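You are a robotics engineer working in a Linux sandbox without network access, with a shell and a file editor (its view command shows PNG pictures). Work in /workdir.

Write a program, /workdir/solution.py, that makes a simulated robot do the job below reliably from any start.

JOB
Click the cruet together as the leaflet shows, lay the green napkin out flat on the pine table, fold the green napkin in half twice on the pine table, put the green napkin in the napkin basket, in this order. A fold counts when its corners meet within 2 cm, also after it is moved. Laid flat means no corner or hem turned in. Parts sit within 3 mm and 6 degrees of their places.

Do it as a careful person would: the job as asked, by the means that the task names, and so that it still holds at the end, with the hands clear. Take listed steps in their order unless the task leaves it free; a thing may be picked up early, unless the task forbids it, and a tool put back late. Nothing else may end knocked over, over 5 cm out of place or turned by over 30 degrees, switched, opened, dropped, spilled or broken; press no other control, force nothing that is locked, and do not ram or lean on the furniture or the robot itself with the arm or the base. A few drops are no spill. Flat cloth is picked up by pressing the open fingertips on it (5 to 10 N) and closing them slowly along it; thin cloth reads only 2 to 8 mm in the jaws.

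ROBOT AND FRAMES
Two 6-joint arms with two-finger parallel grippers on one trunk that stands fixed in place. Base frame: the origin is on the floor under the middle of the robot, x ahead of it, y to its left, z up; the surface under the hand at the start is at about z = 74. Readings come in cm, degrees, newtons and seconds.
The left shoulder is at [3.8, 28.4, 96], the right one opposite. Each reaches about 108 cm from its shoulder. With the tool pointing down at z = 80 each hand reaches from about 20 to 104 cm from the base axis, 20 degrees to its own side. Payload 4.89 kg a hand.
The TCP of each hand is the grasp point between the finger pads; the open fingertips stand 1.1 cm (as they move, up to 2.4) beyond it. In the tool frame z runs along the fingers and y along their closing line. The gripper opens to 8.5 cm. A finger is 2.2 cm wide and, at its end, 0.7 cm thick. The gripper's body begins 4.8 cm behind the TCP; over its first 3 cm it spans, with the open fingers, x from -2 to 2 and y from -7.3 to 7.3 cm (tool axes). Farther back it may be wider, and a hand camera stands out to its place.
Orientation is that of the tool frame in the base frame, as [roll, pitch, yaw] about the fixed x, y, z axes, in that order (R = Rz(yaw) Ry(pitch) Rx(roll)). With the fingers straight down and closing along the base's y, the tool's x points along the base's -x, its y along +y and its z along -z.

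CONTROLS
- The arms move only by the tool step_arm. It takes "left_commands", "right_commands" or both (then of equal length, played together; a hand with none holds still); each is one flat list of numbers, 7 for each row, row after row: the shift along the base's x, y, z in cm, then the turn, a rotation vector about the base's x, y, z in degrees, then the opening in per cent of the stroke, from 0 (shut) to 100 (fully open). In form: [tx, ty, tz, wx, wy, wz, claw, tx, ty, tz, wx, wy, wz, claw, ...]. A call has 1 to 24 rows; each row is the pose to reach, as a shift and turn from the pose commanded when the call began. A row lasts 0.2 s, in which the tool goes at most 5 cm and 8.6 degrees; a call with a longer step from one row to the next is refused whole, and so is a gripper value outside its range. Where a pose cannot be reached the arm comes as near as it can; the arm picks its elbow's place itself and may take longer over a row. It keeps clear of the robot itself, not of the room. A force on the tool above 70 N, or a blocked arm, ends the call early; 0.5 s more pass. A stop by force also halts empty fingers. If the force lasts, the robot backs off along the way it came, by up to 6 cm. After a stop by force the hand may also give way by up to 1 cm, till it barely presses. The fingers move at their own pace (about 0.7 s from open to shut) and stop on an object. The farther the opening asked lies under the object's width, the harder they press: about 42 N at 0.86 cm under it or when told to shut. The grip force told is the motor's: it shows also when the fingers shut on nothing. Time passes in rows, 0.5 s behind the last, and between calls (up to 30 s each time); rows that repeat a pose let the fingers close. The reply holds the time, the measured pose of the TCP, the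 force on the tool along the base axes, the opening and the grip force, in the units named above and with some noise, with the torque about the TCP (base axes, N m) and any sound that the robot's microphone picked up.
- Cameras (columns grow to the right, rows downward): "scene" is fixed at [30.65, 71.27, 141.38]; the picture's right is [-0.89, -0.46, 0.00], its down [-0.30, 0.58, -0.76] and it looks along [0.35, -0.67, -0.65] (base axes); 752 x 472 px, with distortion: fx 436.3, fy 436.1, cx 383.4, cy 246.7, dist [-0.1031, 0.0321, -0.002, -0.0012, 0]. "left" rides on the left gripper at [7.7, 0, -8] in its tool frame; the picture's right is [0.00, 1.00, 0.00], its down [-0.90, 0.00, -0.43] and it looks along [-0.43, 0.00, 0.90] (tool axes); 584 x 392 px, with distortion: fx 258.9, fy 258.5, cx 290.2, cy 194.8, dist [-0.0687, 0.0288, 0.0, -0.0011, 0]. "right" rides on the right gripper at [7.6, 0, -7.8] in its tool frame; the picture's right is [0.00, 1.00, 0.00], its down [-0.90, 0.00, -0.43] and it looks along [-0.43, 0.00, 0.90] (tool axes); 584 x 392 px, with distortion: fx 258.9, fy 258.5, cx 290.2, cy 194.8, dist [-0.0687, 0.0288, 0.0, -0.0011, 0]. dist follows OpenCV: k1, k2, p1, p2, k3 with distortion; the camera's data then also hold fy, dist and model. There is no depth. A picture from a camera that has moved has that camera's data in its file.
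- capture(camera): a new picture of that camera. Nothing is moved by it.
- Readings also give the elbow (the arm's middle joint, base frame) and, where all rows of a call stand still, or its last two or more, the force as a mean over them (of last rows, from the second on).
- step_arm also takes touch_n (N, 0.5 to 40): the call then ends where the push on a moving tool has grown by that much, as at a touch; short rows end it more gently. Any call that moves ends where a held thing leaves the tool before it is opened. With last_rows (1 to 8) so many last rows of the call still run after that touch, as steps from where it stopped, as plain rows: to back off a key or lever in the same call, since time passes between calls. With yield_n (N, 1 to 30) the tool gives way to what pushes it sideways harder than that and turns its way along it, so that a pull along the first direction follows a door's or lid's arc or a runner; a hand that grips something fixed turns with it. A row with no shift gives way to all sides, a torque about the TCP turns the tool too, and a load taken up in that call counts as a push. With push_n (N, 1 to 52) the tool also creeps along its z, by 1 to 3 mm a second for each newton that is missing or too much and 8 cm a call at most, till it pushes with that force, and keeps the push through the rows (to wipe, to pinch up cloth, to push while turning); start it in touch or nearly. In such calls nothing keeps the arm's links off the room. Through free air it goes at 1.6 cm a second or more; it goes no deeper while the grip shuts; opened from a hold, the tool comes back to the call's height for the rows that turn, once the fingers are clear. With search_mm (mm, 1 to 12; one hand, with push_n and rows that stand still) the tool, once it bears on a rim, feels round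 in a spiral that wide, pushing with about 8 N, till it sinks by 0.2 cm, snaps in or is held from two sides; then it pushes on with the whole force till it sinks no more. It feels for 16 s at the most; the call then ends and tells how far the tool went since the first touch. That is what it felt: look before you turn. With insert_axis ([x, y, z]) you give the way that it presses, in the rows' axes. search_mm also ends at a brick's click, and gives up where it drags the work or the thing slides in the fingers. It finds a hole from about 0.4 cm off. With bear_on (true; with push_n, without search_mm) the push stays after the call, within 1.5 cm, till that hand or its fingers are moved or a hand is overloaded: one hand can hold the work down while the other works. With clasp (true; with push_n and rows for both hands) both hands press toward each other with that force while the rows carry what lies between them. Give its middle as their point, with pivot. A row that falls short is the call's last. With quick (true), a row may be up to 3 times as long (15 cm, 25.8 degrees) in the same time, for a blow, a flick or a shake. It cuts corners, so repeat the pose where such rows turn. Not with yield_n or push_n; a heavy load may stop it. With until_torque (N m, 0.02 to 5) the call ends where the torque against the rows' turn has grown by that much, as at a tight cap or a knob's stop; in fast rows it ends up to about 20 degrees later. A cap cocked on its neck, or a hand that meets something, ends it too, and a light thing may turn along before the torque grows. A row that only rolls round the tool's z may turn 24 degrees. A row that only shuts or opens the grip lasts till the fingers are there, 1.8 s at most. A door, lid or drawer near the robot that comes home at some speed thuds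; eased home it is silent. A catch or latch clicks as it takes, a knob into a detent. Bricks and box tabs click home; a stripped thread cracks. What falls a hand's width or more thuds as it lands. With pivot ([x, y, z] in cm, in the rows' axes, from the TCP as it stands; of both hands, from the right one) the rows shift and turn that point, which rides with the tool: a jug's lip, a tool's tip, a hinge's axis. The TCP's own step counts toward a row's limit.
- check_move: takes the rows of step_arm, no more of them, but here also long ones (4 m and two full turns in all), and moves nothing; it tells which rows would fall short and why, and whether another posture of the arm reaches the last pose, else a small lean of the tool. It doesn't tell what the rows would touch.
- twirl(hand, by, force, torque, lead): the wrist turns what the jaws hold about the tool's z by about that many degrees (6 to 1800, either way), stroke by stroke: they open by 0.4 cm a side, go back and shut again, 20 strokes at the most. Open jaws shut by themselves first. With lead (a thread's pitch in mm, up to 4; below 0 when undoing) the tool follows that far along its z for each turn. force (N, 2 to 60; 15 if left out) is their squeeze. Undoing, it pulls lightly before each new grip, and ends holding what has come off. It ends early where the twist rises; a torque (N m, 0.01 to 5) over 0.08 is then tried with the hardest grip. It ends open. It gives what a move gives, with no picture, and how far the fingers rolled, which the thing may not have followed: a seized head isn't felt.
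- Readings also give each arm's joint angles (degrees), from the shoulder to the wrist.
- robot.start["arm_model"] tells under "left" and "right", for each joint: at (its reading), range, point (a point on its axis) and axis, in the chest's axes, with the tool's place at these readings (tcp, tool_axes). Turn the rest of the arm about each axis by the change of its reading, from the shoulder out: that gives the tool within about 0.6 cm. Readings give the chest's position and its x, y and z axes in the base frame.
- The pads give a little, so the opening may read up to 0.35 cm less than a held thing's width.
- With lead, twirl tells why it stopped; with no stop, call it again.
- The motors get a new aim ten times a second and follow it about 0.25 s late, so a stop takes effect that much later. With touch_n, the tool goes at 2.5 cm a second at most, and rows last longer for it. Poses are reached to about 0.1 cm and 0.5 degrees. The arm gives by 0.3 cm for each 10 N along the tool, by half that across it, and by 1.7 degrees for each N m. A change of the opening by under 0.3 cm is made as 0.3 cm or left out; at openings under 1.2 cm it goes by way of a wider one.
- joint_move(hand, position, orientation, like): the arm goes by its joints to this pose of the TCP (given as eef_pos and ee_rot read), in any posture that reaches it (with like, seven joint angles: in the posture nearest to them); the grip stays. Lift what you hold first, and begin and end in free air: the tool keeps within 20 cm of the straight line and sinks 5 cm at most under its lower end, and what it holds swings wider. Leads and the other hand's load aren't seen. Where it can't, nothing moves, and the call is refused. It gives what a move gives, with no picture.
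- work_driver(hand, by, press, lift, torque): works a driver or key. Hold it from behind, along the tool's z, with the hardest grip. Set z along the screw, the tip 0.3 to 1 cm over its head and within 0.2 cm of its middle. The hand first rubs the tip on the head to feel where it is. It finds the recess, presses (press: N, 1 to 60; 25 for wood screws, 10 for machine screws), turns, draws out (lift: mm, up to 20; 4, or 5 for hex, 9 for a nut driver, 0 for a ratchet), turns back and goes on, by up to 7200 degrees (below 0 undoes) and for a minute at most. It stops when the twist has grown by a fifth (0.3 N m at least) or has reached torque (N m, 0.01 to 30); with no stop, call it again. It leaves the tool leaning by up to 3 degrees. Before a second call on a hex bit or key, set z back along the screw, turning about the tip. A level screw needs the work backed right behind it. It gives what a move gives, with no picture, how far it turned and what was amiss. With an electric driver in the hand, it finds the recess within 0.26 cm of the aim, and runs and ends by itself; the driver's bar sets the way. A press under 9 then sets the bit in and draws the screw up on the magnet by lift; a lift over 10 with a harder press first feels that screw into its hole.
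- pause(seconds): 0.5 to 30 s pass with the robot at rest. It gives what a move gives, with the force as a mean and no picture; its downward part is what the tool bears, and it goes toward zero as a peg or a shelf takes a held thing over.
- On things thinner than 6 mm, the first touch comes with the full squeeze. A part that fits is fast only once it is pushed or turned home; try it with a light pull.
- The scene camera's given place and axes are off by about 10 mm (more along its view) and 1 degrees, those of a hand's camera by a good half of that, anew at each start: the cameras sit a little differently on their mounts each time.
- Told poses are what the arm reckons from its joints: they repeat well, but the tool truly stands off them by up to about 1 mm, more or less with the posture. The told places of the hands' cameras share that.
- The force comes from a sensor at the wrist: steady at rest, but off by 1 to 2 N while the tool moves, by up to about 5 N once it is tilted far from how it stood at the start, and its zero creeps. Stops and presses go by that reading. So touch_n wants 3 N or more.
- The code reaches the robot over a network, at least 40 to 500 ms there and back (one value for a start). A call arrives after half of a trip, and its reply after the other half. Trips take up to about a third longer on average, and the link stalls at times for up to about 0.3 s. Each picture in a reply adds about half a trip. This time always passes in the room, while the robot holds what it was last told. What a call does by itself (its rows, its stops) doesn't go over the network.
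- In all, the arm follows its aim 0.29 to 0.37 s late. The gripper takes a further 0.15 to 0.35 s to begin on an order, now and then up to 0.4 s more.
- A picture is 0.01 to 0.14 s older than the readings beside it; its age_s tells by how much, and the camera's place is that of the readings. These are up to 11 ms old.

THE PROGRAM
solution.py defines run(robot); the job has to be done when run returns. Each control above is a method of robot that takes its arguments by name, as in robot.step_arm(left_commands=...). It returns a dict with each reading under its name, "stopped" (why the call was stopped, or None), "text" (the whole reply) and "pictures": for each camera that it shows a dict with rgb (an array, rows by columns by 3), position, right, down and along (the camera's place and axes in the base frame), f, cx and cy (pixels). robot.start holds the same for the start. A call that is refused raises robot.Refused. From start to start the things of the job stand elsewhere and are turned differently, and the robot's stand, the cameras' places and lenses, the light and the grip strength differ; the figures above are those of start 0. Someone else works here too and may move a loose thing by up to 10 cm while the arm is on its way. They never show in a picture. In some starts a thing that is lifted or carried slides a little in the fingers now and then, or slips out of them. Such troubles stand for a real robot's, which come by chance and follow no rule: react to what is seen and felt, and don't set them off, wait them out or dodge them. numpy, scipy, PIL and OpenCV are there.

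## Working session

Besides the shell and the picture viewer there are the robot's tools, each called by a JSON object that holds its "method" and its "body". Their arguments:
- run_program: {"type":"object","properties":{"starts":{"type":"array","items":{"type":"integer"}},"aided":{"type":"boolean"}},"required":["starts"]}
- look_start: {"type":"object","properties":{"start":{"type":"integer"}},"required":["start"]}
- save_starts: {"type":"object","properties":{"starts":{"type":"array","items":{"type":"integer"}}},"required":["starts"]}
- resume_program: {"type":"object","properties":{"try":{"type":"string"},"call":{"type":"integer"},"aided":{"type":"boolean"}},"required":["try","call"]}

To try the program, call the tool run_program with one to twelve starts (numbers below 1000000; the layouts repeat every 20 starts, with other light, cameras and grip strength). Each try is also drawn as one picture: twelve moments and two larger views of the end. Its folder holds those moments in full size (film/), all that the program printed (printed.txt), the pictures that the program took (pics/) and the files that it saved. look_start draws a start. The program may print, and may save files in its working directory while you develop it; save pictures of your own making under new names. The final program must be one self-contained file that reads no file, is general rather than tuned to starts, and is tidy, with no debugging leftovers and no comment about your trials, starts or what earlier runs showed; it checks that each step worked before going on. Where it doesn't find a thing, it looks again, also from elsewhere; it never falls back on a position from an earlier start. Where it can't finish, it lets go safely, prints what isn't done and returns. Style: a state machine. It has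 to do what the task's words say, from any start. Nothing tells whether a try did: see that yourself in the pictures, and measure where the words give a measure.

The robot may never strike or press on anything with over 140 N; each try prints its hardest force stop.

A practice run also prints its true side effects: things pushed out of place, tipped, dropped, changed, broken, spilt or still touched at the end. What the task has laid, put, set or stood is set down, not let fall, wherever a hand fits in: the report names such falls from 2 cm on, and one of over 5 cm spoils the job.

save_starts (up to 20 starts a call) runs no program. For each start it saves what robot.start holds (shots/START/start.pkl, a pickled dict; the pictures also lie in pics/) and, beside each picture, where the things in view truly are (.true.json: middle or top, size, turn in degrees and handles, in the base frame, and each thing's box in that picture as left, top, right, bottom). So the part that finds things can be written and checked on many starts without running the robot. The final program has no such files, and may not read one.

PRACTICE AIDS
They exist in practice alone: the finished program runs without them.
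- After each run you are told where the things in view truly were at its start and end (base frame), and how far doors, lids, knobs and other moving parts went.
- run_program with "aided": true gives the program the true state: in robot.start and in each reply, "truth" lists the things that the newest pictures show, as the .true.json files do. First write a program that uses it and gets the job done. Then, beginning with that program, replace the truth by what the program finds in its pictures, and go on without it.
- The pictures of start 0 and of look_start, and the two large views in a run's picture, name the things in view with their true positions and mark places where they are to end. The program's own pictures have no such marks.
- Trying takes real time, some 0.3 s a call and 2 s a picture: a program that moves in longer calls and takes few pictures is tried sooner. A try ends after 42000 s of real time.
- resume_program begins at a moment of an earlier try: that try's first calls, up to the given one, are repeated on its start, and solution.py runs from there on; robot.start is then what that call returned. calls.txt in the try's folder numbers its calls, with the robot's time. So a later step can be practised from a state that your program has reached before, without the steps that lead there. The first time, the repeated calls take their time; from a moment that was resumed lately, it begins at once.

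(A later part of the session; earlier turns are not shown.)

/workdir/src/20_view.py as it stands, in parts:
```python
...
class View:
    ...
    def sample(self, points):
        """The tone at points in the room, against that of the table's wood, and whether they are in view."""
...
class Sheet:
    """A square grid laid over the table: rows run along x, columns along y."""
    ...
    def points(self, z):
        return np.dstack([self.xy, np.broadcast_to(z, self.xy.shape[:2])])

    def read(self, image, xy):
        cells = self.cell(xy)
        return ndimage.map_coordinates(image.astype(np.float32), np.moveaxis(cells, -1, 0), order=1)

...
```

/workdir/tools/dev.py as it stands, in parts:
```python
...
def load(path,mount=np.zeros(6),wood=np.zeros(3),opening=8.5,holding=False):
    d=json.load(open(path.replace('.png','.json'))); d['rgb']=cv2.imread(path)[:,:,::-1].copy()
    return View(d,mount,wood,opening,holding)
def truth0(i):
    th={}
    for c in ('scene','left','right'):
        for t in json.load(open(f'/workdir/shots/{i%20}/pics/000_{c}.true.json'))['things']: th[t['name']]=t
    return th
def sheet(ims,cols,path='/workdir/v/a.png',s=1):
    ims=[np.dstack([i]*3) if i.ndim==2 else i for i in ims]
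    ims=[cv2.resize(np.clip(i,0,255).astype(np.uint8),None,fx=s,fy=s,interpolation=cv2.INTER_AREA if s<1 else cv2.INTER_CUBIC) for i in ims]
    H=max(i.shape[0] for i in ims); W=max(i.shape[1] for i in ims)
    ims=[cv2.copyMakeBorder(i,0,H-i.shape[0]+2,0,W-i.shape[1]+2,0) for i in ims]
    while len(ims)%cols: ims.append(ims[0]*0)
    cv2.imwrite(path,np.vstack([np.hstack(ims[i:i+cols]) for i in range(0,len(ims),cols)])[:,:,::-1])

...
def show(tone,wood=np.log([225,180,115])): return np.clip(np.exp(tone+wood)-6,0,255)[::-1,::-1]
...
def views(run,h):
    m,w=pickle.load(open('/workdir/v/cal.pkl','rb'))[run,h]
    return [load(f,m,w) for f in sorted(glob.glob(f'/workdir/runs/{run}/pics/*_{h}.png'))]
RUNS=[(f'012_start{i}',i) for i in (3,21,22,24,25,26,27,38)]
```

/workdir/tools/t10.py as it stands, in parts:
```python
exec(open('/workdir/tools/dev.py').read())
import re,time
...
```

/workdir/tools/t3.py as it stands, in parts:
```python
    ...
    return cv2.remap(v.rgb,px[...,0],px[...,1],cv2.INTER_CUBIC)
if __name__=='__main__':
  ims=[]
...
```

{"method": "run_program", "body": {"starts": [3,5,9,14,15,0,4,8], "aided": true}}

```text
start 3: the program ran to its end; ended at 529 s after 273 calls; force stops 0; side effects: none; picture: runs/015_start3/film.png
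truly, at the start (base frame, cm): cruet stand middle [53.6, -14.8, 75.5], turned 118.0 degrees; cruet salt pot middle [53.5, -38.4, 76.9], turned -83.0 degrees; cruet pepper pot middle [52.7, -31.6, 76.9], turned -83.0 degrees; pick holder middle [60.9, -37.4, 77.1], turned -83.0 degrees; cruet handle middle [60.1, -30.7, 80.4], turned -83.0 degrees; white cruet top middle [45.2, -32.5, 75.1], turned -83.0 degrees; black cruet top middle [46.0, -39.3, 75.1], turned -83.0 degrees; green napkin middle [52.0, 8.2, 75.6], its own corners [[62.2, 11.2, 75.0], [58.3, 0.2, 74.1], [56.8, 0.4, 77.2], [37.0, 13.9, 74.1]], 38% lying open; pine table top [77.5, -20.5, 74.0], turned -90.0 degrees; linen basket top [51.7, 32.5, 74.5], turned -90.0 degrees; cruet tray middle [53.1, -35.0, 75.7], turned -83.0 degrees; napkin basket middle [51.7, 32.5, 76.0], turned -90.0 degrees
truly, at the end (base frame, cm): cruet pepper pot middle [52.7, -31.6, 76.9], turned -83.0 degrees; pick holder middle [60.9, -37.4, 77.1], turned -83.0 degrees; cruet handle middle [60.1, -30.7, 80.4], turned -83.0 degrees; white cruet top middle [45.2, -32.5, 75.1], turned -83.0 degrees; black cruet top middle [46.0, -39.3, 75.1], turned -83.0 degrees; green napkin middle [60.2, 9.0, 74.7], its own corners [[56.6, -4.4, 74.1], [55.3, 8.8, 74.4], [54.0, 20.0, 74.1], [53.1, 1.6, 74.3]], 41% lying open; linen basket top [51.7, 32.5, 74.5], turned -90.0 degrees; napkin basket middle [51.7, 32.5, 76.0], turned -90.0 degrees; cruet leaflet middle [102.2, -8.9, 87.3], turned -96.0 degrees

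start 5: the program ran to its end; ended at 227 s after 129 calls; force stops 3, the hardest at 77 N; side effects: none; picture: runs/015_start5/film.png
truly, at the start (base frame, cm): cruet stand middle [51.5, -12.9, 75.5], turned 92.0 degrees; cruet salt pot middle [51.7, -37.5, 76.9], turned -83.0 degrees; cruet pepper pot middle [50.8, -30.8, 76.9], turned -83.0 degrees; pick holder middle [59.1, -36.5, 77.1], turned -83.0 degrees; cruet handle middle [58.3, -29.8, 80.4], turned -83.0 degrees; white cruet top middle [43.4, -31.7, 75.1], turned -83.0 degrees; black cruet top middle [44.3, -38.5, 75.1], turned -83.0 degrees; green napkin middle [52.0, 8.2, 75.6], its own corners [[62.2, 11.2, 75.0], [58.3, 0.2, 74.1], [56.8, 0.4, 77.2], [37.0, 13.9, 74.1]], 38% lying open; pine table top [77.5, -20.5, 74.0], turned -90.0 degrees; linen basket top [51.0, 31.4, 74.5], turned -88.0 degrees; cruet tray middle [51.3, -34.1, 75.7], turned -83.0 degrees; napkin basket middle [51.0, 31.4, 76.0], turned -88.0 degrees
truly, at the end (base frame, cm): cruet stand middle [53.2, -53.0, 75.5], turned 90.0 degrees; cruet salt pot middle [51.7, -37.5, 76.9], turned -83.0 degrees; cruet pepper pot middle [50.8, -30.8, 76.9], turned -83.0 degrees; pick holder middle [59.1, -36.5, 77.1], turned -83.0 degrees; cruet handle middle [58.3, -29.8, 80.4], turned -83.0 degrees; white cruet top middle [43.4, -31.7, 75.1], turned -83.0 degrees; black cruet top middle [44.3, -38.5, 75.1], turned -83.0 degrees; green napkin middle [62.2, -1.0, 75.2], its own corners [[67.9, 9.7, 75.4], [75.5, -0.9, 74.1], [62.8, -4.0, 74.9], [55.8, 3.5, 75.6]], 30% lying open; pine table top [77.5, -20.5, 74.0], turned -90.0 degrees; linen basket top [51.0, 31.4, 74.5], turned -88.0 degrees; napkin basket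 middle [51.0, 31.4, 76.0], turned -88.0 degrees; cruet leaflet middle [104.8, 0.7, 87.3], turned -91.0 degrees; cruet tray middle [51.3, -34.1, 75.7], turned -83.0 degrees

start 9: the program ran to its end; ended at 277 s after 143 calls; force stops 0; side effects: none; picture: runs/015_start9/film.png
truly, at the start (base frame, cm): cruet stand middle [55.4, -27.6, 75.5], turned -48.0 degrees; cruet salt pot middle [54.4, -53.8, 76.9], turned -82.0 degrees; cruet pepper pot middle [53.4, -47.0, 76.9], turned -82.0 degrees; pick holder middle [61.8, -52.7, 77.1], turned -82.0 degrees; cruet handle middle [60.9, -46.0, 80.4], turned -82.0 degrees; white cruet top middle [46.0, -48.1, 75.1], turned -82.0 degrees; black cruet top middle [47.0, -54.9, 75.1], turned -82.0 degrees; green napkin middle [52.0, -6.8, 75.6], its own corners [[62.2, -3.8, 75.0], [58.3, -14.8, 74.1], [56.8, -14.6, 77.2], [37.0, -1.1, 74.1]], 38% lying open; pine table top [77.5, -35.5, 74.0], turned -90.0 degrees; linen basket top [49.2, 16.3, 74.5], turned -90.0 degrees; napkin basket middle [49.2, 16.3, 76.0], turned -90.0 degrees; cruet tray middle [53.9, -50.4, 75.7], turned -82.0 degrees
truly, at the end (base frame, cm): cruet stand middle [55.9, -69.3, 75.5], turned -48.0 degrees; cruet salt pot middle [54.4, -53.8, 76.9], turned -82.0 degrees; cruet pepper pot middle [53.4, -47.0, 76.9], turned -82.0 degrees; pick holder middle [61.8, -52.7, 77.1], turned -82.0 degrees; cruet handle middle [60.9, -46.0, 80.4], turned -82.0 degrees; white cruet top middle [46.0, -48.1, 75.1], turned -82.0 degrees; black cruet top middle [47.0, -54.9, 75.1], turned -82.0 degrees; green napkin middle [60.2, -18.2, 74.3], its own corners [[73.9, -27.9, 75.4], [47.9, -28.9, 74.1], [43.7, -7.3, 74.1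], [71.2, -2.7, 74.1]], 79% lying open; pine table top [77.5, -35.5, 74.0], turned -90.0 degrees; linen basket top [49.2, 16.3, 74.5], turned -90.0 degrees; napkin basket middle [49.2, 16.3, 76.0], turned -90.0 degrees; cruet tray middle [53.9, -50.4, 75.7], turned -82.0 degrees

start 14: the program ran to its end; ended at 154 s after 91 calls; force stops 0; side effects: none; picture: runs/015_start14/film.png
truly, at the start (base frame, cm): cruet stand middle [53.1, -11.8, 75.5], turned -20.0 degrees; cruet salt pot middle [50.9, -38.3, 76.9], turned -93.0 degrees; cruet pepper pot middle [51.3, -31.5, 76.9], turned -93.0 degrees; pick holder middle [58.4, -38.7, 77.1], turned -93.0 degrees; cruet handle middle [58.8, -31.9, 80.4], turned -93.0 degrees; white cruet top middle [43.8, -31.1, 75.1], turned -93.0 degrees; black cruet top middle [43.5, -37.9, 75.1], turned -93.0 degrees; green napkin middle [52.0, 8.2, 75.6], its own corners [[62.2, 11.2, 75.0], [58.3, 0.2, 74.1], [56.8, 0.4, 77.2], [37.0, 13.9, 74.1]], 38% lying open; pine table top [77.5, -20.5, 74.0], turned -90.0 degrees; linen basket top [50.9, 30.5, 74.5], turned -90.0 degrees; napkin basket middle [50.9, 30.5, 76.0], turned -90.0 degrees; cruet tray middle [51.1, -34.9, 75.7], turned -93.0 degrees
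truly, at the end (base frame, cm): cruet stand middle [53.2, -53.1, 75.5], turned -19.0 degrees; cruet salt pot middle [50.9, -38.3, 76.9], turned -93.0 degrees; cruet pepper pot middle [51.3, -31.5, 76.9], turned -93.0 degrees; pick holder middle [58.4, -38.7, 77.1], turned -93.0 degrees; cruet handle middle [58.8, -31.9, 80.4], turned -93.0 degrees; white cruet top middle [43.8, -31.1, 75.1], turned -93.0 degrees; black cruet top middle [43.5, -37.9, 75.1], turned -93.0 degrees; green napkin middle [51.8, 8.3, 75.6], its own corners [[62.0, 10.9, 75.3], [58.3, 0.2, 74.1], [56.8, 0.0, 77.2], [36.0, 13.4, 74.1]], 41% lying open; pine table top [77.5, -20.5, 74.0], turned -90.0 degrees; linen basket top [50.9, 30.5, 74.5], turned -90.0 degrees; napkin basket middle [50.9, 30.5, 76.0], turned -90.0 degrees; cruet tray middle [51.1, -34.9, 75.7], turned -93.0 degrees

start 15: the program ran to its end; ended at 167 s after 92 calls; force stops 1, the hardest at 78 N; side effects: none; picture: runs/015_start15/film.png
truly, at the start (base frame, cm): cruet stand middle [56.0, -17.4, 75.5], turned -65.0 degrees; cruet salt pot middle [54.5, -44.1, 76.9], turned -85.0 degrees; cruet pepper pot middle [54.0, -37.4, 76.9], turned -85.0 degrees; pick holder middle [62.0, -43.5, 77.1], turned -85.0 degrees; cruet handle middle [61.4, -36.8, 80.4], turned -85.0 degrees; white cruet top middle [46.5, -38.0, 75.1], turned -85.0 degrees; black cruet top middle [47.0, -44.7, 75.1], turned -85.0 degrees; green napkin middle [52.0, 3.2, 75.6], its own corners [[62.2, 6.2, 75.0], [58.3, -4.8, 74.1], [56.8, -4.6, 77.2], [37.0, 8.9, 74.1]], 38% lying open; pine table top [77.5, -25.5, 74.0], turned -90.0 degrees; linen basket top [50.2, 27.1, 74.5], turned -88.0 degrees; cruet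 tray middle [54.2, -40.8, 75.7], turned -85.0 degrees; napkin basket middle [50.2, 27.1, 76.0], turned -88.0 degrees; cruet leaflet middle [98.4, -6.0, 87.3], turned -105.0 degrees
truly, at the end (base frame, cm): cruet stand middle [56.4, -59.1, 75.5], turned -65.0 degrees; cruet salt pot middle [54.5, -44.1, 76.9], turned -85.0 degrees; cruet pepper pot middle [54.0, -37.4, 76.9], turned -85.0 degrees; pick holder middle [62.0, -43.5, 77.1], turned -85.0 degrees; cruet handle middle [61.4, -36.8, 80.4], turned -85.0 degrees; white cruet top middle [46.5, -38.0, 75.1], turned -85.0 degrees; green napkin middle [51.6, 3.1, 75.6], its own corners [[62.0, 5.9, 75.3], [58.3, -4.8, 74.1], [55.5, -7.4, 76.9], [36.3, 9.5, 74.1]], 42% lying open; pine table top [77.5, -25.5, 74.0], turned -90.0 degrees; linen basket top [50.2, 27.1, 74.5], turned -88.0 degrees; napkin basket middle [50.2, 27.1, 76.0], turned -88.0 degrees; cruet tray middle [54.2, -40.8, 75.7], turned -85.0 degrees

start 0: the program ran to its end; ended at 171 s after 92 calls; force stops 0; side effects: none; picture: runs/015_start0/film.png
truly, at the start (base frame, cm): cruet stand middle [55.7, -12.3, 75.5], turned -4.0 degrees; cruet salt pot middle [63.7, -38.4, 76.9], turned -92.0 degrees; cruet pepper pot middle [63.9, -31.6, 76.9], turned -92.0 degrees; pick holder middle [71.2, -38.7, 77.1], turned -92.0 degrees; cruet handle middle [71.4, -31.9, 80.4], turned -92.0 degrees; white cruet top middle [56.4, -31.3, 75.1], turned -92.0 degrees; black cruet top middle [56.2, -38.1, 75.1], turned -92.0 degrees; green napkin middle [62.0, 8.2, 75.6], its own corners [[72.2, 11.2, 75.0], [68.3, 0.2, 74.1], [66.8, 0.4, 77.2], [47.0, 13.9, 74.1]], 38% lying open; pine table top [87.5, -20.5, 74.0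], turned -90.0 degrees; linen basket top [59.5, 32.0, 74.5], turned -92.0 degrees; cruet tray middle [63.8, -35.0, 75.7], turned -92.0 degrees; napkin basket middle [59.5, 32.0, 76.0], turned -92.0 degrees
truly, at the end (base frame, cm): cruet pepper pot middle [63.9, -31.6, 76.9], turned -92.0 degrees; pick holder middle [71.2, -38.7, 77.1], turned -92.0 degrees; cruet handle middle [71.4, -31.9, 80.4], turned -92.0 degrees; white cruet top middle [56.4, -31.3, 75.1], turned -92.0 degrees; green napkin middle [61.7, 8.3, 75.6], its own corners [[72.0, 11.0, 75.4], [68.4, 0.2, 74.1], [66.4, -2.0, 76.5], [46.7, 13.3, 74.1]], 41% lying open; pine table top [87.5, -20.5, 74.0], turned -90.0 degrees; linen basket top [59.5, 32.0, 74.5], turned -92.0 degrees; napkin basket middle [59.5, 32.0, 76.0], turned -92.0 degrees; cruet tray middle [63.8, -35.0, 75.7], turned -92.0 degrees

start 4: the program ran to its end; ended at 334 s after 165 calls; force stops 0; side effects: none; picture: runs/015_start4/film.png
truly, at the start (base frame, cm): cruet stand middle [48.1, -23.1, 75.5], turned 33.0 degrees; cruet salt pot middle [49.0, -47.4, 76.9], turned -89.0 degrees; cruet pepper pot middle [48.9, -40.6, 76.9], turned -89.0 degrees; pick holder middle [56.5, -47.2, 77.1], turned -89.0 degrees; cruet handle middle [56.4, -40.5, 80.4], turned -89.0 degrees; white cruet top middle [41.4, -40.7, 75.1], turned -89.0 degrees; black cruet top middle [41.5, -47.5, 75.1], turned -89.0 degrees; green napkin middle [47.0, -1.8, 75.6], its own corners [[57.2, 1.2, 75.0], [53.3, -9.8, 74.1], [51.8, -9.6, 77.2], [32.0, 3.9, 74.1]], 38% lying open; pine table top [72.5, -30.5, 74.0], turned -90.0 degrees; linen basket top [46.7, 22.5, 74.5], turned -90.0 degrees; cruet tray middle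 [49.0, -44.0, 75.7], turned -89.0 degrees; napkin basket middle [46.7, 22.5, 76.0], turned -90.0 degrees
truly, at the end (base frame, cm): cruet stand middle [50.9, -61.6, 75.5], turned 33.0 degrees; cruet salt pot middle [49.0, -47.4, 76.9], turned -89.0 degrees; cruet pepper pot middle [48.9, -40.6, 76.9], turned -89.0 degrees; pick holder middle [56.5, -47.2, 77.1], turned -89.0 degrees; cruet handle middle [56.4, -40.5, 80.4], turned -89.0 degrees; white cruet top middle [41.4, -40.7, 75.1], turned -89.0 degrees; black cruet top middle [41.5, -47.5, 75.1], turned -89.0 degrees; green napkin middle [56.4, -8.9, 74.3], its own corners [[60.8, 3.8, 74.1], [64.0, -24.3, 74.1], [41.2, -21.9, 74.4], [45.8, 7.2, 74.8]], 80% lying open; pine table top [72.5, -30.5, 74.0], turned -90.0 degrees; linen basket top [46.7, 22.5, 74.5], turned -90.0 degrees; napkin basket middle [46.7, 22.5, 76.0], turned -90.0 degrees; cruet tray middle [49.0, -44.0, 75.7], turned -89.0 degrees

start 8: the program ran to its end; ended at 170 s after 92 calls; force stops 0; side effects: none; picture: runs/015_start8/film.png
truly, at the start (base frame, cm): cruet stand middle [68.4, -31.5, 75.5], turned -114.0 degrees; cruet salt pot middle [66.8, -52.0, 76.9], turned -88.0 degrees; cruet pepper pot middle [66.6, -45.2, 76.9], turned -88.0 degrees; pick holder middle [74.3, -51.7, 77.1], turned -88.0 degrees; cruet handle middle [74.1, -44.9, 80.4], turned -88.0 degrees; white cruet top middle [59.1, -45.4, 75.1], turned -88.0 degrees; black cruet top middle [59.3, -52.2, 75.1], turned -88.0 degrees; green napkin middle [67.0, -6.8, 75.6], its own corners [[77.2, -3.8, 75.0], [73.3, -14.8, 74.1], [71.8, -14.6, 77.2], [52.0, -1.1, 74.1]], 38% lying open; pine table top [92.5, -35.5, 74.0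], turned -90.0 degrees; linen basket top [66.7, 17.5, 74.5], turned -90.0 degrees; napkin basket middle [66.7, 17.5, 76.0], turned -90.0 degrees; cruet tray middle [66.7, -48.6, 75.7], turned -88.0 degrees
truly, at the end (base frame, cm): cruet stand middle [68.7, -66.5, 75.5], turned -115.0 degrees; cruet salt pot middle [66.8, -52.0, 76.9], turned -88.0 degrees; cruet pepper pot middle [66.6, -45.2, 76.9], turned -88.0 degrees; pick holder middle [74.3, -51.7, 77.1], turned -88.0 degrees; cruet handle middle [74.1, -44.9, 80.4], turned -88.0 degrees; white cruet top middle [59.1, -45.4, 75.1], turned -88.0 degrees; black cruet top middle [59.3, -52.2, 75.1], turned -88.0 degrees; green napkin middle [66.5, -6.4, 75.5], its own corners [[77.3, -3.6, 74.9], [73.4, -14.8, 74.1], [68.4, -18.5, 76.6], [52.3, -0.7, 74.1]], 43% lying open; pine table top [92.5, -35.5, 74.0], turned -90.0 degrees; linen basket top [66.7, 17.5, 74.5], turned -90.0 degrees; napkin basket middle [66.7, 17.5, 76.0], turned -90.0 degrees; cruet tray middle [66.7, -48.6, 75.7], turned -88.0 degrees
```

```bash
cd /workdir; for s in 3 5 9 14 15 0 4 8; do echo == $s; grep -E '^(NAP|PINCH|half|HEM|LOST|GAP|Trace)|stopped|fell' runs/015_start$s/log.txt | grep -v 'force on the tool changed' | cut -c1-190 | sed 's/ {}//' | tail -n +2; done
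```

```text
== 3
#79 t=140.5 l [39.59, 12.96, 82.33] F[8.9, 36.8, -1.2] w3.36 g0.0 r [44.66, 2.0, 82.29] F[-10.3, -36.3, 1.1] w3.36 g0.0  fell short 
#84 t=149.3 l [39.82, 13.29, 77.08] F[0.4, 0.6, 0.3] w0.0 g24.7 r [43.81, 1.32, 77.14] F[-0.6, 0.0, -0.6] w0.0 g20.5  stopped in row 3 (left hand): the held thing left the tool; the commande
PINCH 0 {'left': 0.0, 'right': 0.0}
#88 t=157.1 l [39.89, 12.93, 82.35] F[15.4, 28.5, -0.3] w3.92 g0.0 r [44.47, 2.03, 82.29] F[-15.7, -28.2, 1.1] w3.89 g0.0  fell short 
PINCH 1 {'left': 0.2, 'right': 0.09}
#94 t=167.4 l [39.63, 12.57, 77.83] F[5.8, 35.4, 2.4] w0.2 g29.6 r [44.82, 2.35, 78.05] F[-6.3, -35.3, -3.1] w0.09 g29.1  fell short 
half 5.56
NAP hang [[24.9, 10.6, 1.7], [22.3, -0.0, 0.1], [19.0, -3.7, 2.4], [1.2, 12.4, 0.1]] top 5.2 open 0.39
NAP held [[28.7, 8.0, 0.1], [35.3, -8.0, 0.1], [10.0, -17.3, 3.0], [6.5, 6.9, 0.1]] top 3.2 open 0.7
NAP lay0 [[27.6, 8.0, 0.1], [33.7, -8.4, 0.1], [6.0, -18.8, 0.1], [6.1, 7.2, 0.1]] top 3.2 open 0.75
HEM [33.7, -8.45] [6.0, -18.85] [0.35, -0.94] 1 -69.42
#115 t=207.1 l [66.15, -7.97, 77.12] F[-0.1, -0.1, 0.1] w0.35 g1.1 r [45.64, -15.59, 77.06] F[-0.9, 0.2, 0.0] w0.0 g24.5  stopped in row 2 (right hand): the held thing left the tool; the com
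PINCH 0 {'left': 0.35, 'right': 0.0}
PINCH 1 {'left': 0.2, 'right': 0.2}
half 11.11
NAP hang [[6.3, 16.0, 11.2], [9.2, 11.4, 33.9], [10.2, -11.4, 33.5], [8.2, -10.8, 10.3]] top 35.6 open 0.24
NAP held [[5.6, 14.8, 0.1], [34.3, 11.2, 0.9], [35.1, -11.3, 0.8], [6.0, -14.6, 0.1]] top 2.6 open 0.94
NAP lay1 [[5.6, 14.8, 0.1], [34.4, 11.5, 0.1], [35.2, -14.4, 0.1], [6.0, -14.6, 0.1]] top 1.7 open 0.98
HEM [35.2, -14.45] [6.0, -14.55] [0.0, -1.0] 1 -89.8
PINCH 0 {'left': 0.17, 'right': 0.12}
half 11.07
NAP hang [[7.1, -12.2, 4.6], [8.7, 15.4, 7.1], [9.7, 11.3, 33.8], [11.1, -12.1, 30.7]] top 34.5 open 0.11
LOST
#150 t=282.3 l [69.61, 11.73, 77.7] F[-0.5, -0.2, 1.7] w0.17 g29.4 r [69.51, -10.41, 77.38] F[-1.1, -0.5, 0.4] w0.0 g21.4  stopped in row 17 (right hand): the held thing left the tool; the c
NAP held [[3.3, -12.4, 0.1], [6.1, 17.0, 0.1], [34.8, 11.2, 1.3], [32.4, -14.6, 0.1]] top 1.9 open 0.98
NAP lay2 [[3.1, -12.2, 0.1], [6.7, 17.0, 0.1], [35.7, 13.0, 0.3], [32.4, -15.6, 0.1]] top 1.0 open 1.0
HEM [35.7, 12.95] [32.4, -15.55] [0.99, -0.12] 1 -6.6
PINCH 0 {'left': 0.17, 'right': 0.0}
PINCH 1 {'right': 0.2}
half 11.1
NAP hang [[4.6, -15.3, 11.1], [6.2, 13.6, 10.0], [10.2, 11.3, 33.2], [9.6, -11.3, 33.8]] top 35.7 open 0.2
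NAP held [[5.3, -14.6, 0.1], [6.0, 15.0, 0.1], [35.1, 11.2, 0.2], [34.5, -11.3, 0.8]] top 2.6 open 0.93
NAP lay3 [[5.3, -14.6, 0.1], [6.1, 15.0, 0.1], [35.4, 13.7, 0.1], [34.6, -12.6, 0.1]] top 1.9 open 0.97
PINCH 0 {'left': 0.17, 'right': 0.0}
PINCH 1 {'right': 0.2}
NAP lifted [[4.9, -7.4, 3.2], [6.4, -6.7, 3.6], [34.8, -7.2, 3.1], [34.6, -7.1, 2.9]] top 17.4 open 0.13
#212 t=405.9 l [43.56, 14.19, 86.47] F[1.0, 0.2, -1.2] w1.57 g0.0 r [69.41, 13.97, 85.1] F[0.9, 1.0, 0.2] w1.59 g0.2  fell short 
#213 t=407.1 l [43.54, 14.15, 89.22] F[0.9, 0.4, -1.3] w1.57 g0.1 r [69.24, 13.8, 87.39] F[0.8, 0.1, 1.1] w1.59 g0.1  fell short 
#215 t=409.1 l [43.54, 14.15, 92.02] F[0.5, 0.3, -1.6] w8.53 g0.1 r [69.16, 13.67, 88.65] F[0.4, 0.1, 0.6] w8.53 g0.0  fell short 
#217 t=410.4 r [69.09, 13.57, 89.84] F[1.2, -0.2, 0.2] w8.53 g0.1  fell short 
NAP fold1 [[5.0, -2.4, 0.1], [5.9, 0.5, 0.1], [35.3, -0.6, 0.6], [34.8, -2.5, 0.1]] top 2.5 open 0.51
GAP1 3.04 1.96
#218 t=414.5 l [56.31, 12.0, 82.69] F[-30.7, -12.0, 11.4] w3.39 g0.1 r [57.32, 0.91, 82.08] F[30.3, 11.6, -9.8] w3.45 g0.0  fell short 
#219 t=416.8 l [57.07, 12.86, 76.74] F[0.1, -0.1, 0.0] w3.39 g0.0 r [56.83, 1.3, 76.92] F[-0.9, -0.3, 0.3] w3.45 g0.1  fell short 
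PINCH 0 {'left': 0.0, 'right': 0.0}
PINCH 1 {'left': 0.2, 'right': 0.2}
NAP lifted [[10.3, -4.5, 5.9], [11.7, 5.2, 0.1], [15.7, 19.5, 0.1], [11.7, 1.5, 1.3]] top 17.4 open 0.15
NAP fold2 [[19.8, -5.1, 0.1], [18.2, 8.5, 0.3], [17.5, 19.4, 0.1], [15.7, 1.2, 0.4]] top 3.7 open 0.42
GAP2 24.61
PINCH 0 {'left': 0.0, 'right': 0.2}
PINCH 1 {'left': 0.0}
PINCH 2 {'left': 0.0}
== 5
PINCH 0 {'left': 0.13, 'right': 0.19}
half 7.77
NAP hang [[20.3, 4.9, 9.1], [24.4, -5.0, 9.6], [26.5, -7.1, 28.0], [17.9, 6.7, 33.9]] top 35.2 open 0.13
#90 t=154.7 l [59.95, 7.13, 86.38] F[-0.5, 0.4, 0.6] w0.0 g23.2 r [59.94, -8.49, 86.39] F[0.0, 0.1, -0.6] w0.19 g28.9  stopped in row 11 (left hand): the held thing left the tool; the comman
NAP held [[35.5, 7.1, 0.1], [39.8, -3.8, 0.1], [31.4, -9.5, 4.9], [21.1, 2.8, 1.5]] top 11.3 open 0.29
NAP lay0 [[31.3, 10.6, 0.1], [39.0, -1.7, 0.1], [26.4, -3.3, 0.8], [19.0, 3.9, 1.6]] top 4.4 open 0.31
HEM [31.3, 10.65] [39.0, -1.65] [0.85, 0.53] 1 32.05
#101 t=174.7 l [68.13, 8.53, 82.18] F[-5.8, 44.6, -0.5] w3.33 g0.0 r [73.59, -2.38, 82.26] F[5.2, -45.0, -0.2] w3.23 g0.2  fell short 
#102 t=175.7 l [68.03, 8.69, 80.81] F[-7.3, 51.4, -4.2] w3.23 g0.2 r [73.59, -2.33, 80.82] F[6.5, -51.4, 4.5] w3.28 g0.1  fell short 
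#104 t=178.6 l [68.55, 8.14, 79.21] F[0.1, 1.0, -0.3] w0.99 g1.0 r [73.39, -1.99, 79.54] F[-0.1, -0.8, -1.6] w0.51 g0.0 push_n stopped in row 4 (left hand): the force on the tool passed its 
PINCH 0 {'left': 0.0, 'right': 0.0}
#110 t=189.3 l [68.23, 8.76, 83.19] F[-9.4, 40.0, 2.1] w3.84 g0.1 r [73.78, -2.97, 83.67] F[8.9, -40.1, -2.8] w3.68 g0.1  fell short 
#111 t=190.2 l [68.04, 8.38, 81.84] F[-11.9, 36.8, 5.8] w3.92 g0.1 r [73.78, -2.87, 83.52] F[11.1, -36.5, -5.5] w3.55 g0.1  fell short 
PINCH 1 {'left': 0.0, 'right': 0.0}
#116 t=198.1 l [68.47, 7.65, 76.45] F[-23.4, 54.1, 0.3] w0.0 g23.0 r [73.65, -2.12, 77.92] F[20.9, -56.7, 25.3] w0.0 g23.2  fell short 
#117 t=204.2 l [68.41, 7.76, 76.56] F[-2.5, 3.9, 3.5] w1.28 g0.0 r [73.86, -2.33, 77.91] F[2.4, -4.4, -0.5] w1.28 g0.1  stopped in row 2 (right hand): the force on the tool passed its limit 
#119 t=207.0 l [67.66, 8.51, 81.17] F[-9.8, 36.7, -16.2] w4.16 g0.0 r [73.81, -2.15, 83.06] F[9.2, -36.6, 16.0] w4.29 g0.0  fell short 
#120 t=208.4 l [67.67, 8.54, 76.37] F[-13.8, 41.9, -4.8] w4.29 g0.1 r [73.65, -2.11, 78.9] F[13.6, -41.6, 8.3] w4.13 g0.1  fell short 
#122 t=211.3 l [68.08, 8.1, 76.54] F[-0.8, 0.2, -0.3] w1.2 g0.0 r [73.36, -1.75, 78.55] F[0.1, -0.5, -0.9] w1.15 g0.1 push_n stopped in row 5 (left hand): the force on the tool passed its li
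PINCH 2 {'left': 0.16, 'right': 0.0}
== 9
PINCH 0 {'left': 0.15, 'right': 0.2}
half 8.46
NAP hang [[23.1, 3.1, 8.3], [17.3, -8.3, 13.5], [24.5, -9.4, 31.9], [19.5, 10.0, 33.9]] top 36.9 open 0.12
NAP held [[30.8, 3.6, 0.1], [21.6, -10.0, 0.1], [10.1, -7.4, 0.5], [4.7, 10.4, 0.7]] top 4.0 open 0.58
NAP lay0 [[30.4, 3.1, 0.1], [20.2, -10.0, 0.1], [7.9, -9.4, 1.7], [3.0, 9.8, 0.1]] top 3.9 open 0.61
HEM [3.0, 9.75] [30.4, 3.05] [0.24, 0.97] 1 76.26
PINCH 0 {'left': 0.2, 'right': 0.15}
half 10.45
NAP hang [[9.7, -10.6, 33.7], [5.9, -8.0, 7.4], [7.1, 19.0, 13.8], [9.3, 12.4, 33.5]] top 35.2 open 0.2
NAP held [[34.7, -10.4, 0.6], [7.3, -12.3, 1.6], [8.1, 16.0, 0.1], [34.4, 12.0, 0.5]] top 2.2 open 0.91
NAP lay1 [[35.5, -13.0, 0.1], [7.4, -12.3, 1.6], [8.2, 16.0, 0.1], [35.6, 15.2, 0.3]] top 1.6 open 0.98
HEM [35.6, 15.15] [35.5, -13.05] [1.0, -0.0] 1 -0.2
PINCH 0 {'left': 0.15, 'right': 0.15}
half 10.38
NAP hang [[8.4, -12.3, 33.6], [4.6, -10.8, 10.4], [5.8, 16.8, 13.7], [9.1, 12.5, 33.4]] top 35.7 open 0.18
NAP held [[31.1, -12.8, 0.1], [6.9, -12.8, 1.5], [8.4, 15.8, 0.1], [34.1, 12.2, 0.3]] top 3.0 open 0.89
NAP lay2 [[29.9, -12.8, 0.1], [7.1, -12.8, 1.6], [8.4, 15.8, 0.1], [35.3, 13.2, 0.1]] top 2.2 open 0.91
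HEM [35.3, 13.15] [29.9, -12.75] [0.98, -0.2] 1 -11.78
PINCH 0 {'left': 0.2, 'right': 0.2}
half 9.91
NAP hang [[13.6, -9.6, 35.1], [5.8, -16.0, 16.5], [4.3, 9.0, 13.0], [9.1, 10.6, 32.9]] top 36.2 open 0.25
NAP held [[38.5, -9.6, 2.6], [11.3, -13.3, 0.1], [7.2, 8.4, 0.1], [34.1, 10.6, 0.1]] top 3.7 open 0.76
NAP lay3 [[37.4, -12.3, 1.4], [11.4, -13.3, 0.1], [7.2, 8.2, 0.1], [34.7, 12.8, 0.1]] top 3.2 open 0.79
== 14
#63 t=104.6 l [39.72, 13.39, 86.45] F[2.8, 18.1, -2.2] w3.39 g0.1 r [41.79, 4.97, 86.05] F[-4.3, -18.1, 1.7] w3.44 g0.1  fell short 
#64 t=105.5 l [39.7, 13.28, 85.69] F[5.4, 19.9, -1.0] w3.39 g0.1 r [41.81, 4.95, 85.23] F[-5.7, -19.1, 1.4] w3.44 g0.0  fell short 
#68 t=111.3 l [39.7, 13.24, 84.28] F[0.1, 0.1, 0.4] w0.0 g29.2 r [41.78, 4.98, 83.85] F[-0.1, 0.4, -0.7] w0.0 g28.2  stopped in row 2 (left hand): the arm was blocked (hand on the other arm)
PINCH 0 {'left': 0.0, 'right': 0.0}
#72 t=118.4 l [39.78, 13.32, 84.09] F[-0.7, 0.1, 0.5] w3.92 g0.2 r [41.72, 4.83, 84.17] F[1.2, 0.0, -0.5] w3.92 g0.1  stopped in row 2 (left hand): the arm was blocked (hand on the other arm
#73 t=119.9 l [39.61, 12.74, 76.82] F[9.5, 19.2, -0.8] w3.92 g0.0 r [41.67, 4.86, 76.85] F[-9.7, -19.2, 2.7] w3.92 g0.1  fell short 
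#77 t=132.7 l [39.69, 12.73, 76.51] F[-0.9, 27.2, 35.7] w0.0 g28.2 r [41.73, 4.91, 76.51] F[-11.6, -25.2, 18.9] w0.0 g28.2  fell short 
PINCH 1 {'left': 0.0, 'right': 0.0}
#78 t=133.6 l [39.69, 12.74, 76.51] F[1.9, 28.5, 26.9] w0.0 g28.3 r [41.73, 4.9, 76.5] F[-9.3, -25.9, 12.5] w0.0 g27.7  fell short 
#80 t=137.6 l [39.66, 12.75, 79.46] F[7.5, 21.2, 6.5] w3.36 g0.1 r [41.73, 4.77, 79.58] F[-7.8, -21.9, -6.0] w3.44 g0.0  fell short 
#81 t=139.1 l [39.67, 12.69, 79.74] F[7.5, 21.4, 10.5] w4.48 g0.0 r [41.69, 4.72, 80.62] F[-7.5, -20.9, -10.6] w4.45 g0.0  fell short 
#82 t=139.9 l [39.67, 12.69, 79.73] F[7.5, 21.2, 10.5] w4.48 g0.2 r [41.69, 4.72, 80.62] F[-7.4, -20.6, -10.9] w4.45 g0.1  fell short 
#86 t=145.5 l [39.68, 12.67, 78.38] F[-1.0, 0.3, 0.5] w0.0 g27.2 r [41.79, 4.88, 79.14] F[0.2, 0.2, -0.6] w0.0 g28.9  stopped in row 1 (left hand): the arm was blocked (hand on the other arm
PINCH 2 {'left': 0.0, 'right': 0.0}
#87 t=146.6 l [39.8, 12.9, 76.94] F[7.3, 11.6, -10.5] w0.0 g27.8 r [41.65, 4.86, 77.24] F[-8.6, -13.6, 10.4] w0.0 g28.8  fell short 
#88 t=150.1 l [39.81, 12.85, 76.97] F[7.2, 12.5, -7.8] w3.39 g0.0 r [41.67, 4.81, 77.12] F[-7.1, -12.5, 7.9] w3.39 g0.2  fell short 
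#90 t=152.2 l [39.82, 12.8, 83.31] F[4.5, 15.0, 4.2] w3.39 g0.1 r [41.69, 4.59, 83.5] F[-4.5, -15.5, -2.9] w3.39 g0.1  fell short 
== 15
#64 t=109.6 l [39.52, 7.96, 82.31] F[7.0, 36.1, -0.6] w3.41 g0.0 r [44.67, -3.02, 82.29] F[-7.4, -35.6, 1.4] w3.44 g0.1  fell short 
PINCH 0 {'left': 0.09, 'right': 0.0}
#72 t=124.1 r [44.38, -3.09, 83.29] F[-17.9, -27.4, -17.7] w3.35 g0.1  fell short 
#74 t=126.8 r [44.75, -2.22, 78.97] F[-29.9, -27.1, 36.8] w3.88 g0.1  fell short 
#78 t=134.1 r [44.09, -2.45, 79.12] F[-27.2, -29.9, 48.1] w0.0 g30.5  fell short 
PINCH 1 {'right': 0.0}
#79 t=135.1 r [43.92, -2.29, 79.07] F[-0.2, 0.4, -0.5] w0.99 g0.1  stopped in row 2 (right hand): the force on the tool passed its limit at 78 
#82 t=140.0 r [44.05, -2.46, 83.57] F[-0.4, -0.5, 0.1] w3.44 g0.1  fell short 
#83 t=141.6 r [45.04, -2.0, 78.87] F[-9.4, 0.0, 42.7] w4.43 g0.0  fell short 
#87 t=148.2 r [44.93, -1.91, 79.18] F[-10.7, -3.8, 34.5] w0.0 g30.1  fell short 
PINCH 2 {'right': 0.0}
#88 t=149.4 r [44.94, -1.91, 78.89] F[-11.7, -14.2, 44.1] w0.0 g30.8  fell short 
#89 t=152.9 r [44.59, -2.2, 76.95] F[-16.6, -10.9, 11.7] w3.41 g0.1  fell short 
#91 t=156.7 l [40.15, 8.41, 76.51] F[6.7, 11.4, 23.9] w0.03 g37.0 r [44.99, -2.02, 78.77] F[-15.5, -22.7, 54.2] w3.41 g0.1  fell short 
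#93 t=167.2 l [39.99, 8.64, 79.11] F[0.2, 0.0, -0.1] w3.35 g0.1 r [44.9, -2.01, 81.42] F[-0.1, -0.2, -0.6] w3.41 g0.1  stopped in row 3 (left hand): the held thing left the tool; the command
== 0
PINCH 0 {'left': 0.0, 'right': 0.16}
#74 t=131.8 l [49.58, 12.17, 78.28] F[-7.0, 4.1, 34.6] w3.96 g0.0  fell short 
#78 t=138.9 l [49.61, 12.16, 78.54] F[-7.7, 6.2, 29.7] w0.0 g33.0  fell short 
PINCH 1 {'left': 0.0}
#79 t=140.2 l [49.64, 12.09, 78.3] F[-15.8, 14.4, 52.0] w0.0 g33.7  fell short 
#81 t=145.2 l [49.47, 12.16, 82.79] F[-0.1, -0.3, -1.0] w3.4 g0.1  fell short 
#83 t=148.0 l [49.6, 12.15, 78.27] F[-6.7, 3.3, 34.9] w4.39 g0.1  fell short 
#87 t=154.5 l [49.6, 12.12, 78.51] F[-7.9, 5.3, 29.4] w0.0 g33.2  fell short 
PINCH 2 {'left': 0.0}
#88 t=155.5 l [49.68, 12.06, 78.34] F[-17.2, 14.0, 52.5] w0.0 g33.4  fell short 
#90 t=159.8 l [49.55, 12.13, 82.78] F[-0.5, -0.2, -1.2] w3.4 g0.1  fell short 
#91 t=161.9 l [49.7, 12.07, 78.46] F[-4.3, 0.9, 37.0] w3.4 g0.1 r [57.97, 1.43, 76.56] F[-0.5, 1.7, -6.3] w0.16 g41.6  fell short 
#93 t=171.1 l [49.74, 12.01, 83.23] F[0.5, -0.5, 0.6] w3.4 g0.1 r [57.94, 1.22, 81.38] F[0.4, 0.1, -1.3] w3.4 g0.1  stopped in row 4 (right hand): the held thing left the tool; the commanded
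== 4
PINCH 0 {'left': 0.16, 'right': 0.19}
half 8.76
NAP hang [[24.0, 3.5, 8.6], [18.0, -6.5, 13.6], [23.5, -6.8, 35.1], [19.2, 9.3, 30.3]] top 36.8 open 0.12
NAP held [[30.2, 4.5, 1.7], [19.0, -7.4, 0.1], [8.2, -8.5, 3.3], [5.5, 10.3, 1.0]] top 4.0 open 0.51
NAP lay0 [[30.0, 4.1, 1.7], [18.0, -7.2, 0.1], [7.2, -10.5, 1.4], [4.6, 10.8, 0.3]] top 3.9 open 0.55
HEM [4.65, 10.75] [29.95, 4.05] [0.26, 0.97] 1 75.17
#91 t=174.5 l [36.72, -2.64, 77.24] F[0.7, 0.5, -0.9] w0.0 g20.1 r [59.5, -8.71, 77.17] F[0.2, 0.1, -0.7] w0.16 g32.9  stopped in row 3 (left hand): the held thing left the tool; the command
PINCH 0 {'left': 0.0, 'right': 0.16}
PINCH 1 {'left': 0.19}
half 12.31
NAP hang [[8.0, -14.2, 33.9], [6.2, -11.8, 10.4], [5.5, 15.7, 10.3], [9.8, 12.8, 32.8]] top 35.3 open 0.12
NAP held [[33.0, -14.0, 0.9], [9.0, -13.2, 0.2], [8.8, 15.8, 0.1], [34.8, 12.7, 0.1]] top 2.2 open 0.86
NAP lay1 [[37.2, -13.0, 0.1], [9.0, -13.2, 0.2], [8.8, 15.8, 0.1], [34.8, 13.0, 0.1]] top 2.0 open 0.89
HEM [37.25, -13.05] [8.95, -13.15] [0.0, -1.0] 1 -89.8
#121 t=237.1 l [67.68, -18.62, 77.12] F[0.8, 0.5, -0.4] w0.16 g26.4 r [42.05, -18.69, 77.1] F[-0.4, 0.2, -0.1] w0.0 g26.8  stopped in row 2 (right hand): the held thing left the tool; the co
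PINCH 0 {'left': 0.16, 'right': 0.0}
PINCH 1 {'right': 0.19}
half 12.99
NAP hang [[9.5, 12.6, 31.9], [8.0, -13.2, 33.8], [7.5, -12.8, 7.3], [6.5, 15.0, 11.5]] top 35.9 open 0.11
NAP held [[31.8, 12.6, 0.0], [33.0, -13.0, 0.8], [7.5, -14.4, 0.3], [9.8, 14.8, 0.9]] top 2.9 open 0.83
NAP lay2 [[32.4, 13.4, 0.1], [36.0, -13.2, 0.1], [8.0, -14.2, 0.3], [10.4, 14.8, 1.0]] top 2.4 open 0.88
HEM [32.45, 13.45] [36.05, -13.15] [0.99, 0.13] 1 7.71
PINCH 0 {'left': 0.19, 'right': 0.16}
half 12.99
NAP hang [[10.5, 13.8, 29.0], [7.9, -14.8, 32.2], [7.4, -11.8, 10.6], [6.0, 16.5, 14.0]] top 35.1 open 0.14
NAP held [[27.6, 13.3, 0.3], [31.4, -14.8, 0.2], [9.2, -12.2, 0.4], [13.8, 16.8, 0.8]] top 2.1 open 0.76
NAP lay3 [[29.0, 13.2, 0.1], [32.2, -15.0, 0.1], [9.5, -12.5, 0.4], [14.0, 16.6, 0.8]] top 2.2 open 0.8
== 8
#64 t=116.1 l [54.59, -2.31, 86.03] F[5.6, 17.3, 2.5] w3.38 g0.1 r [56.86, -10.69, 86.14] F[-5.3, -18.4, -1.5] w3.38 g0.1  fell short 
#65 t=117.2 l [54.67, -2.49, 84.55] F[8.1, 13.2, 8.9] w3.38 g0.0 r [56.69, -10.57, 85.71] F[-7.6, -14.0, -7.8] w3.38 g0.1  fell short 
#69 t=123.4 l [54.7, -2.46, 83.12] F[0.2, 0.2, -0.2] w0.0 g23.6 r [56.72, -10.38, 84.07] F[-0.1, -0.7, -0.2] w0.0 g23.7  stopped in row 3 (left hand): the arm was blocked (hand on the other 
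PINCH 0 {'left': 0.0, 'right': 0.0}
#73 t=132.7 l [54.71, -2.31, 83.38] F[6.0, 10.8, 2.5] w3.89 g0.0 r [56.66, -10.6, 83.97] F[-6.0, -11.0, -1.8] w3.89 g0.2  fell short 
#74 t=133.8 l [54.7, -2.31, 82.2] F[6.9, 10.8, 6.2] w3.89 g0.2 r [56.63, -10.57, 83.68] F[-6.8, -10.7, -5.7] w3.89 g0.0  fell short 
#78 t=141.1 l [54.78, -2.27, 79.15] F[9.4, 10.8, -1.1] w0.0 g24.3 r [56.63, -10.55, 80.52] F[-9.3, -11.1, 2.1] w0.0 g24.2  fell short 
PINCH 1 {'left': 0.0, 'right': 0.0}
#79 t=142.1 l [54.8, -2.3, 78.81] F[7.7, 11.2, 5.1] w0.0 g24.5 r [56.62, -10.58, 80.25] F[-7.4, -11.1, -4.0] w0.0 g24.2  fell short 
#81 t=146.4 l [54.79, -2.38, 79.41] F[7.4, 9.7, 5.8] w3.38 g0.2 r [56.51, -10.61, 81.41] F[-7.6, -10.0, -6.6] w3.35 g0.0  fell short 
#82 t=147.3 l [54.78, -2.43, 79.36] F[0.2, 0.7, 0.0] w4.39 g0.4 r [56.55, -10.61, 81.42] F[0.2, -0.2, 0.1] w4.36 g0.0  stopped in row 1 (left hand): the arm was blocked (hand on the other ar
#83 t=148.8 l [54.82, -2.16, 76.43] F[14.6, 12.3, -8.5] w4.46 g0.9 r [56.69, -9.76, 77.41] F[-14.5, -11.3, 17.0] w4.36 g0.2  fell short 
#87 t=158.2 l [54.83, -2.32, 76.57] F[13.1, 13.5, 5.2] w0.22 g29.6 r [56.65, -9.91, 77.59] F[-13.6, -12.7, 8.5] w0.0 g24.0  fell short 
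PINCH 2 {'left': 0.22, 'right': 0.0}
#90 t=163.7 r [56.7, -9.9, 82.49] F[-8.4, -8.6, -6.3] w3.46 g0.1  fell short 
#91 t=165.0 l [54.71, -2.51, 76.59] F[-0.9, 0.1, 4.8] w0.22 g29.7 r [56.79, -9.71, 81.82] F[-0.2, -0.3, -0.2] w3.46 g0.1  stopped in row 4 (left hand): the arm was blocked (arm near the othe
#93 t=169.7 l [54.64, -2.23, 83.13] F[2.9, 3.2, -17.9] w3.38 g0.0 r [56.87, -9.66, 84.74] F[-3.0, -3.4, 17.5] w3.46 g0.1  fell short 
```

```bash
cd /workdir && cat > tools/top.py <<'E'
# top.py run cols first last [hand]: orthophotos of the napkin lane
exec(open('/workdir/tools/dev.py').read())
def lane(run):
    T=truth0(int(run.split('start')[1])); return np.array([T['pine table']['top'][0]-41,T['napkin basket']['centre'][1]-32])
def cv(run,h):
    m,w=pickle.load(open(f'/workdir/runs/{run}/cal.pkl','rb')); fs=sorted(glob.glob(f'/workdir/runs/{run}/pics/*_{h}.png'))
    return fs,lambda f:load(f,m[h],w[h])
if __name__=='__main__':
    ims=[]
    for run in sys.argv[2].split(','):
        fs,ld=cv(run,'left'); fs=fs[8:]
        for f in fs:
            sh=Sheet(lane(run)+[19,0],21,.14); t,seen=ld(f).sample(sh.points(74.2)); im=np.ascontiguousarray(show(t).astype(np.uint8)); cv2.putText(im,run[-3:]+' '+f[-12:-4],(3,12),0,.45,(0,0,255),1); ims.append(im)
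    sheet(ims,int(sys.argv[1]))
E
python3 tools/top.py 5 015_start3,015_start9,015_start4; ls runs/015_start3/pics/*scene.png | xargs -n1 basename | tr '\n' ' '
```

```text
000_scene.png 118_scene.png 123_scene.png 154_scene.png 157_scene.png 177_scene.png 180_scene.png 210_scene.png 213_scene.png 242_scene.png 271_scene.png 
```

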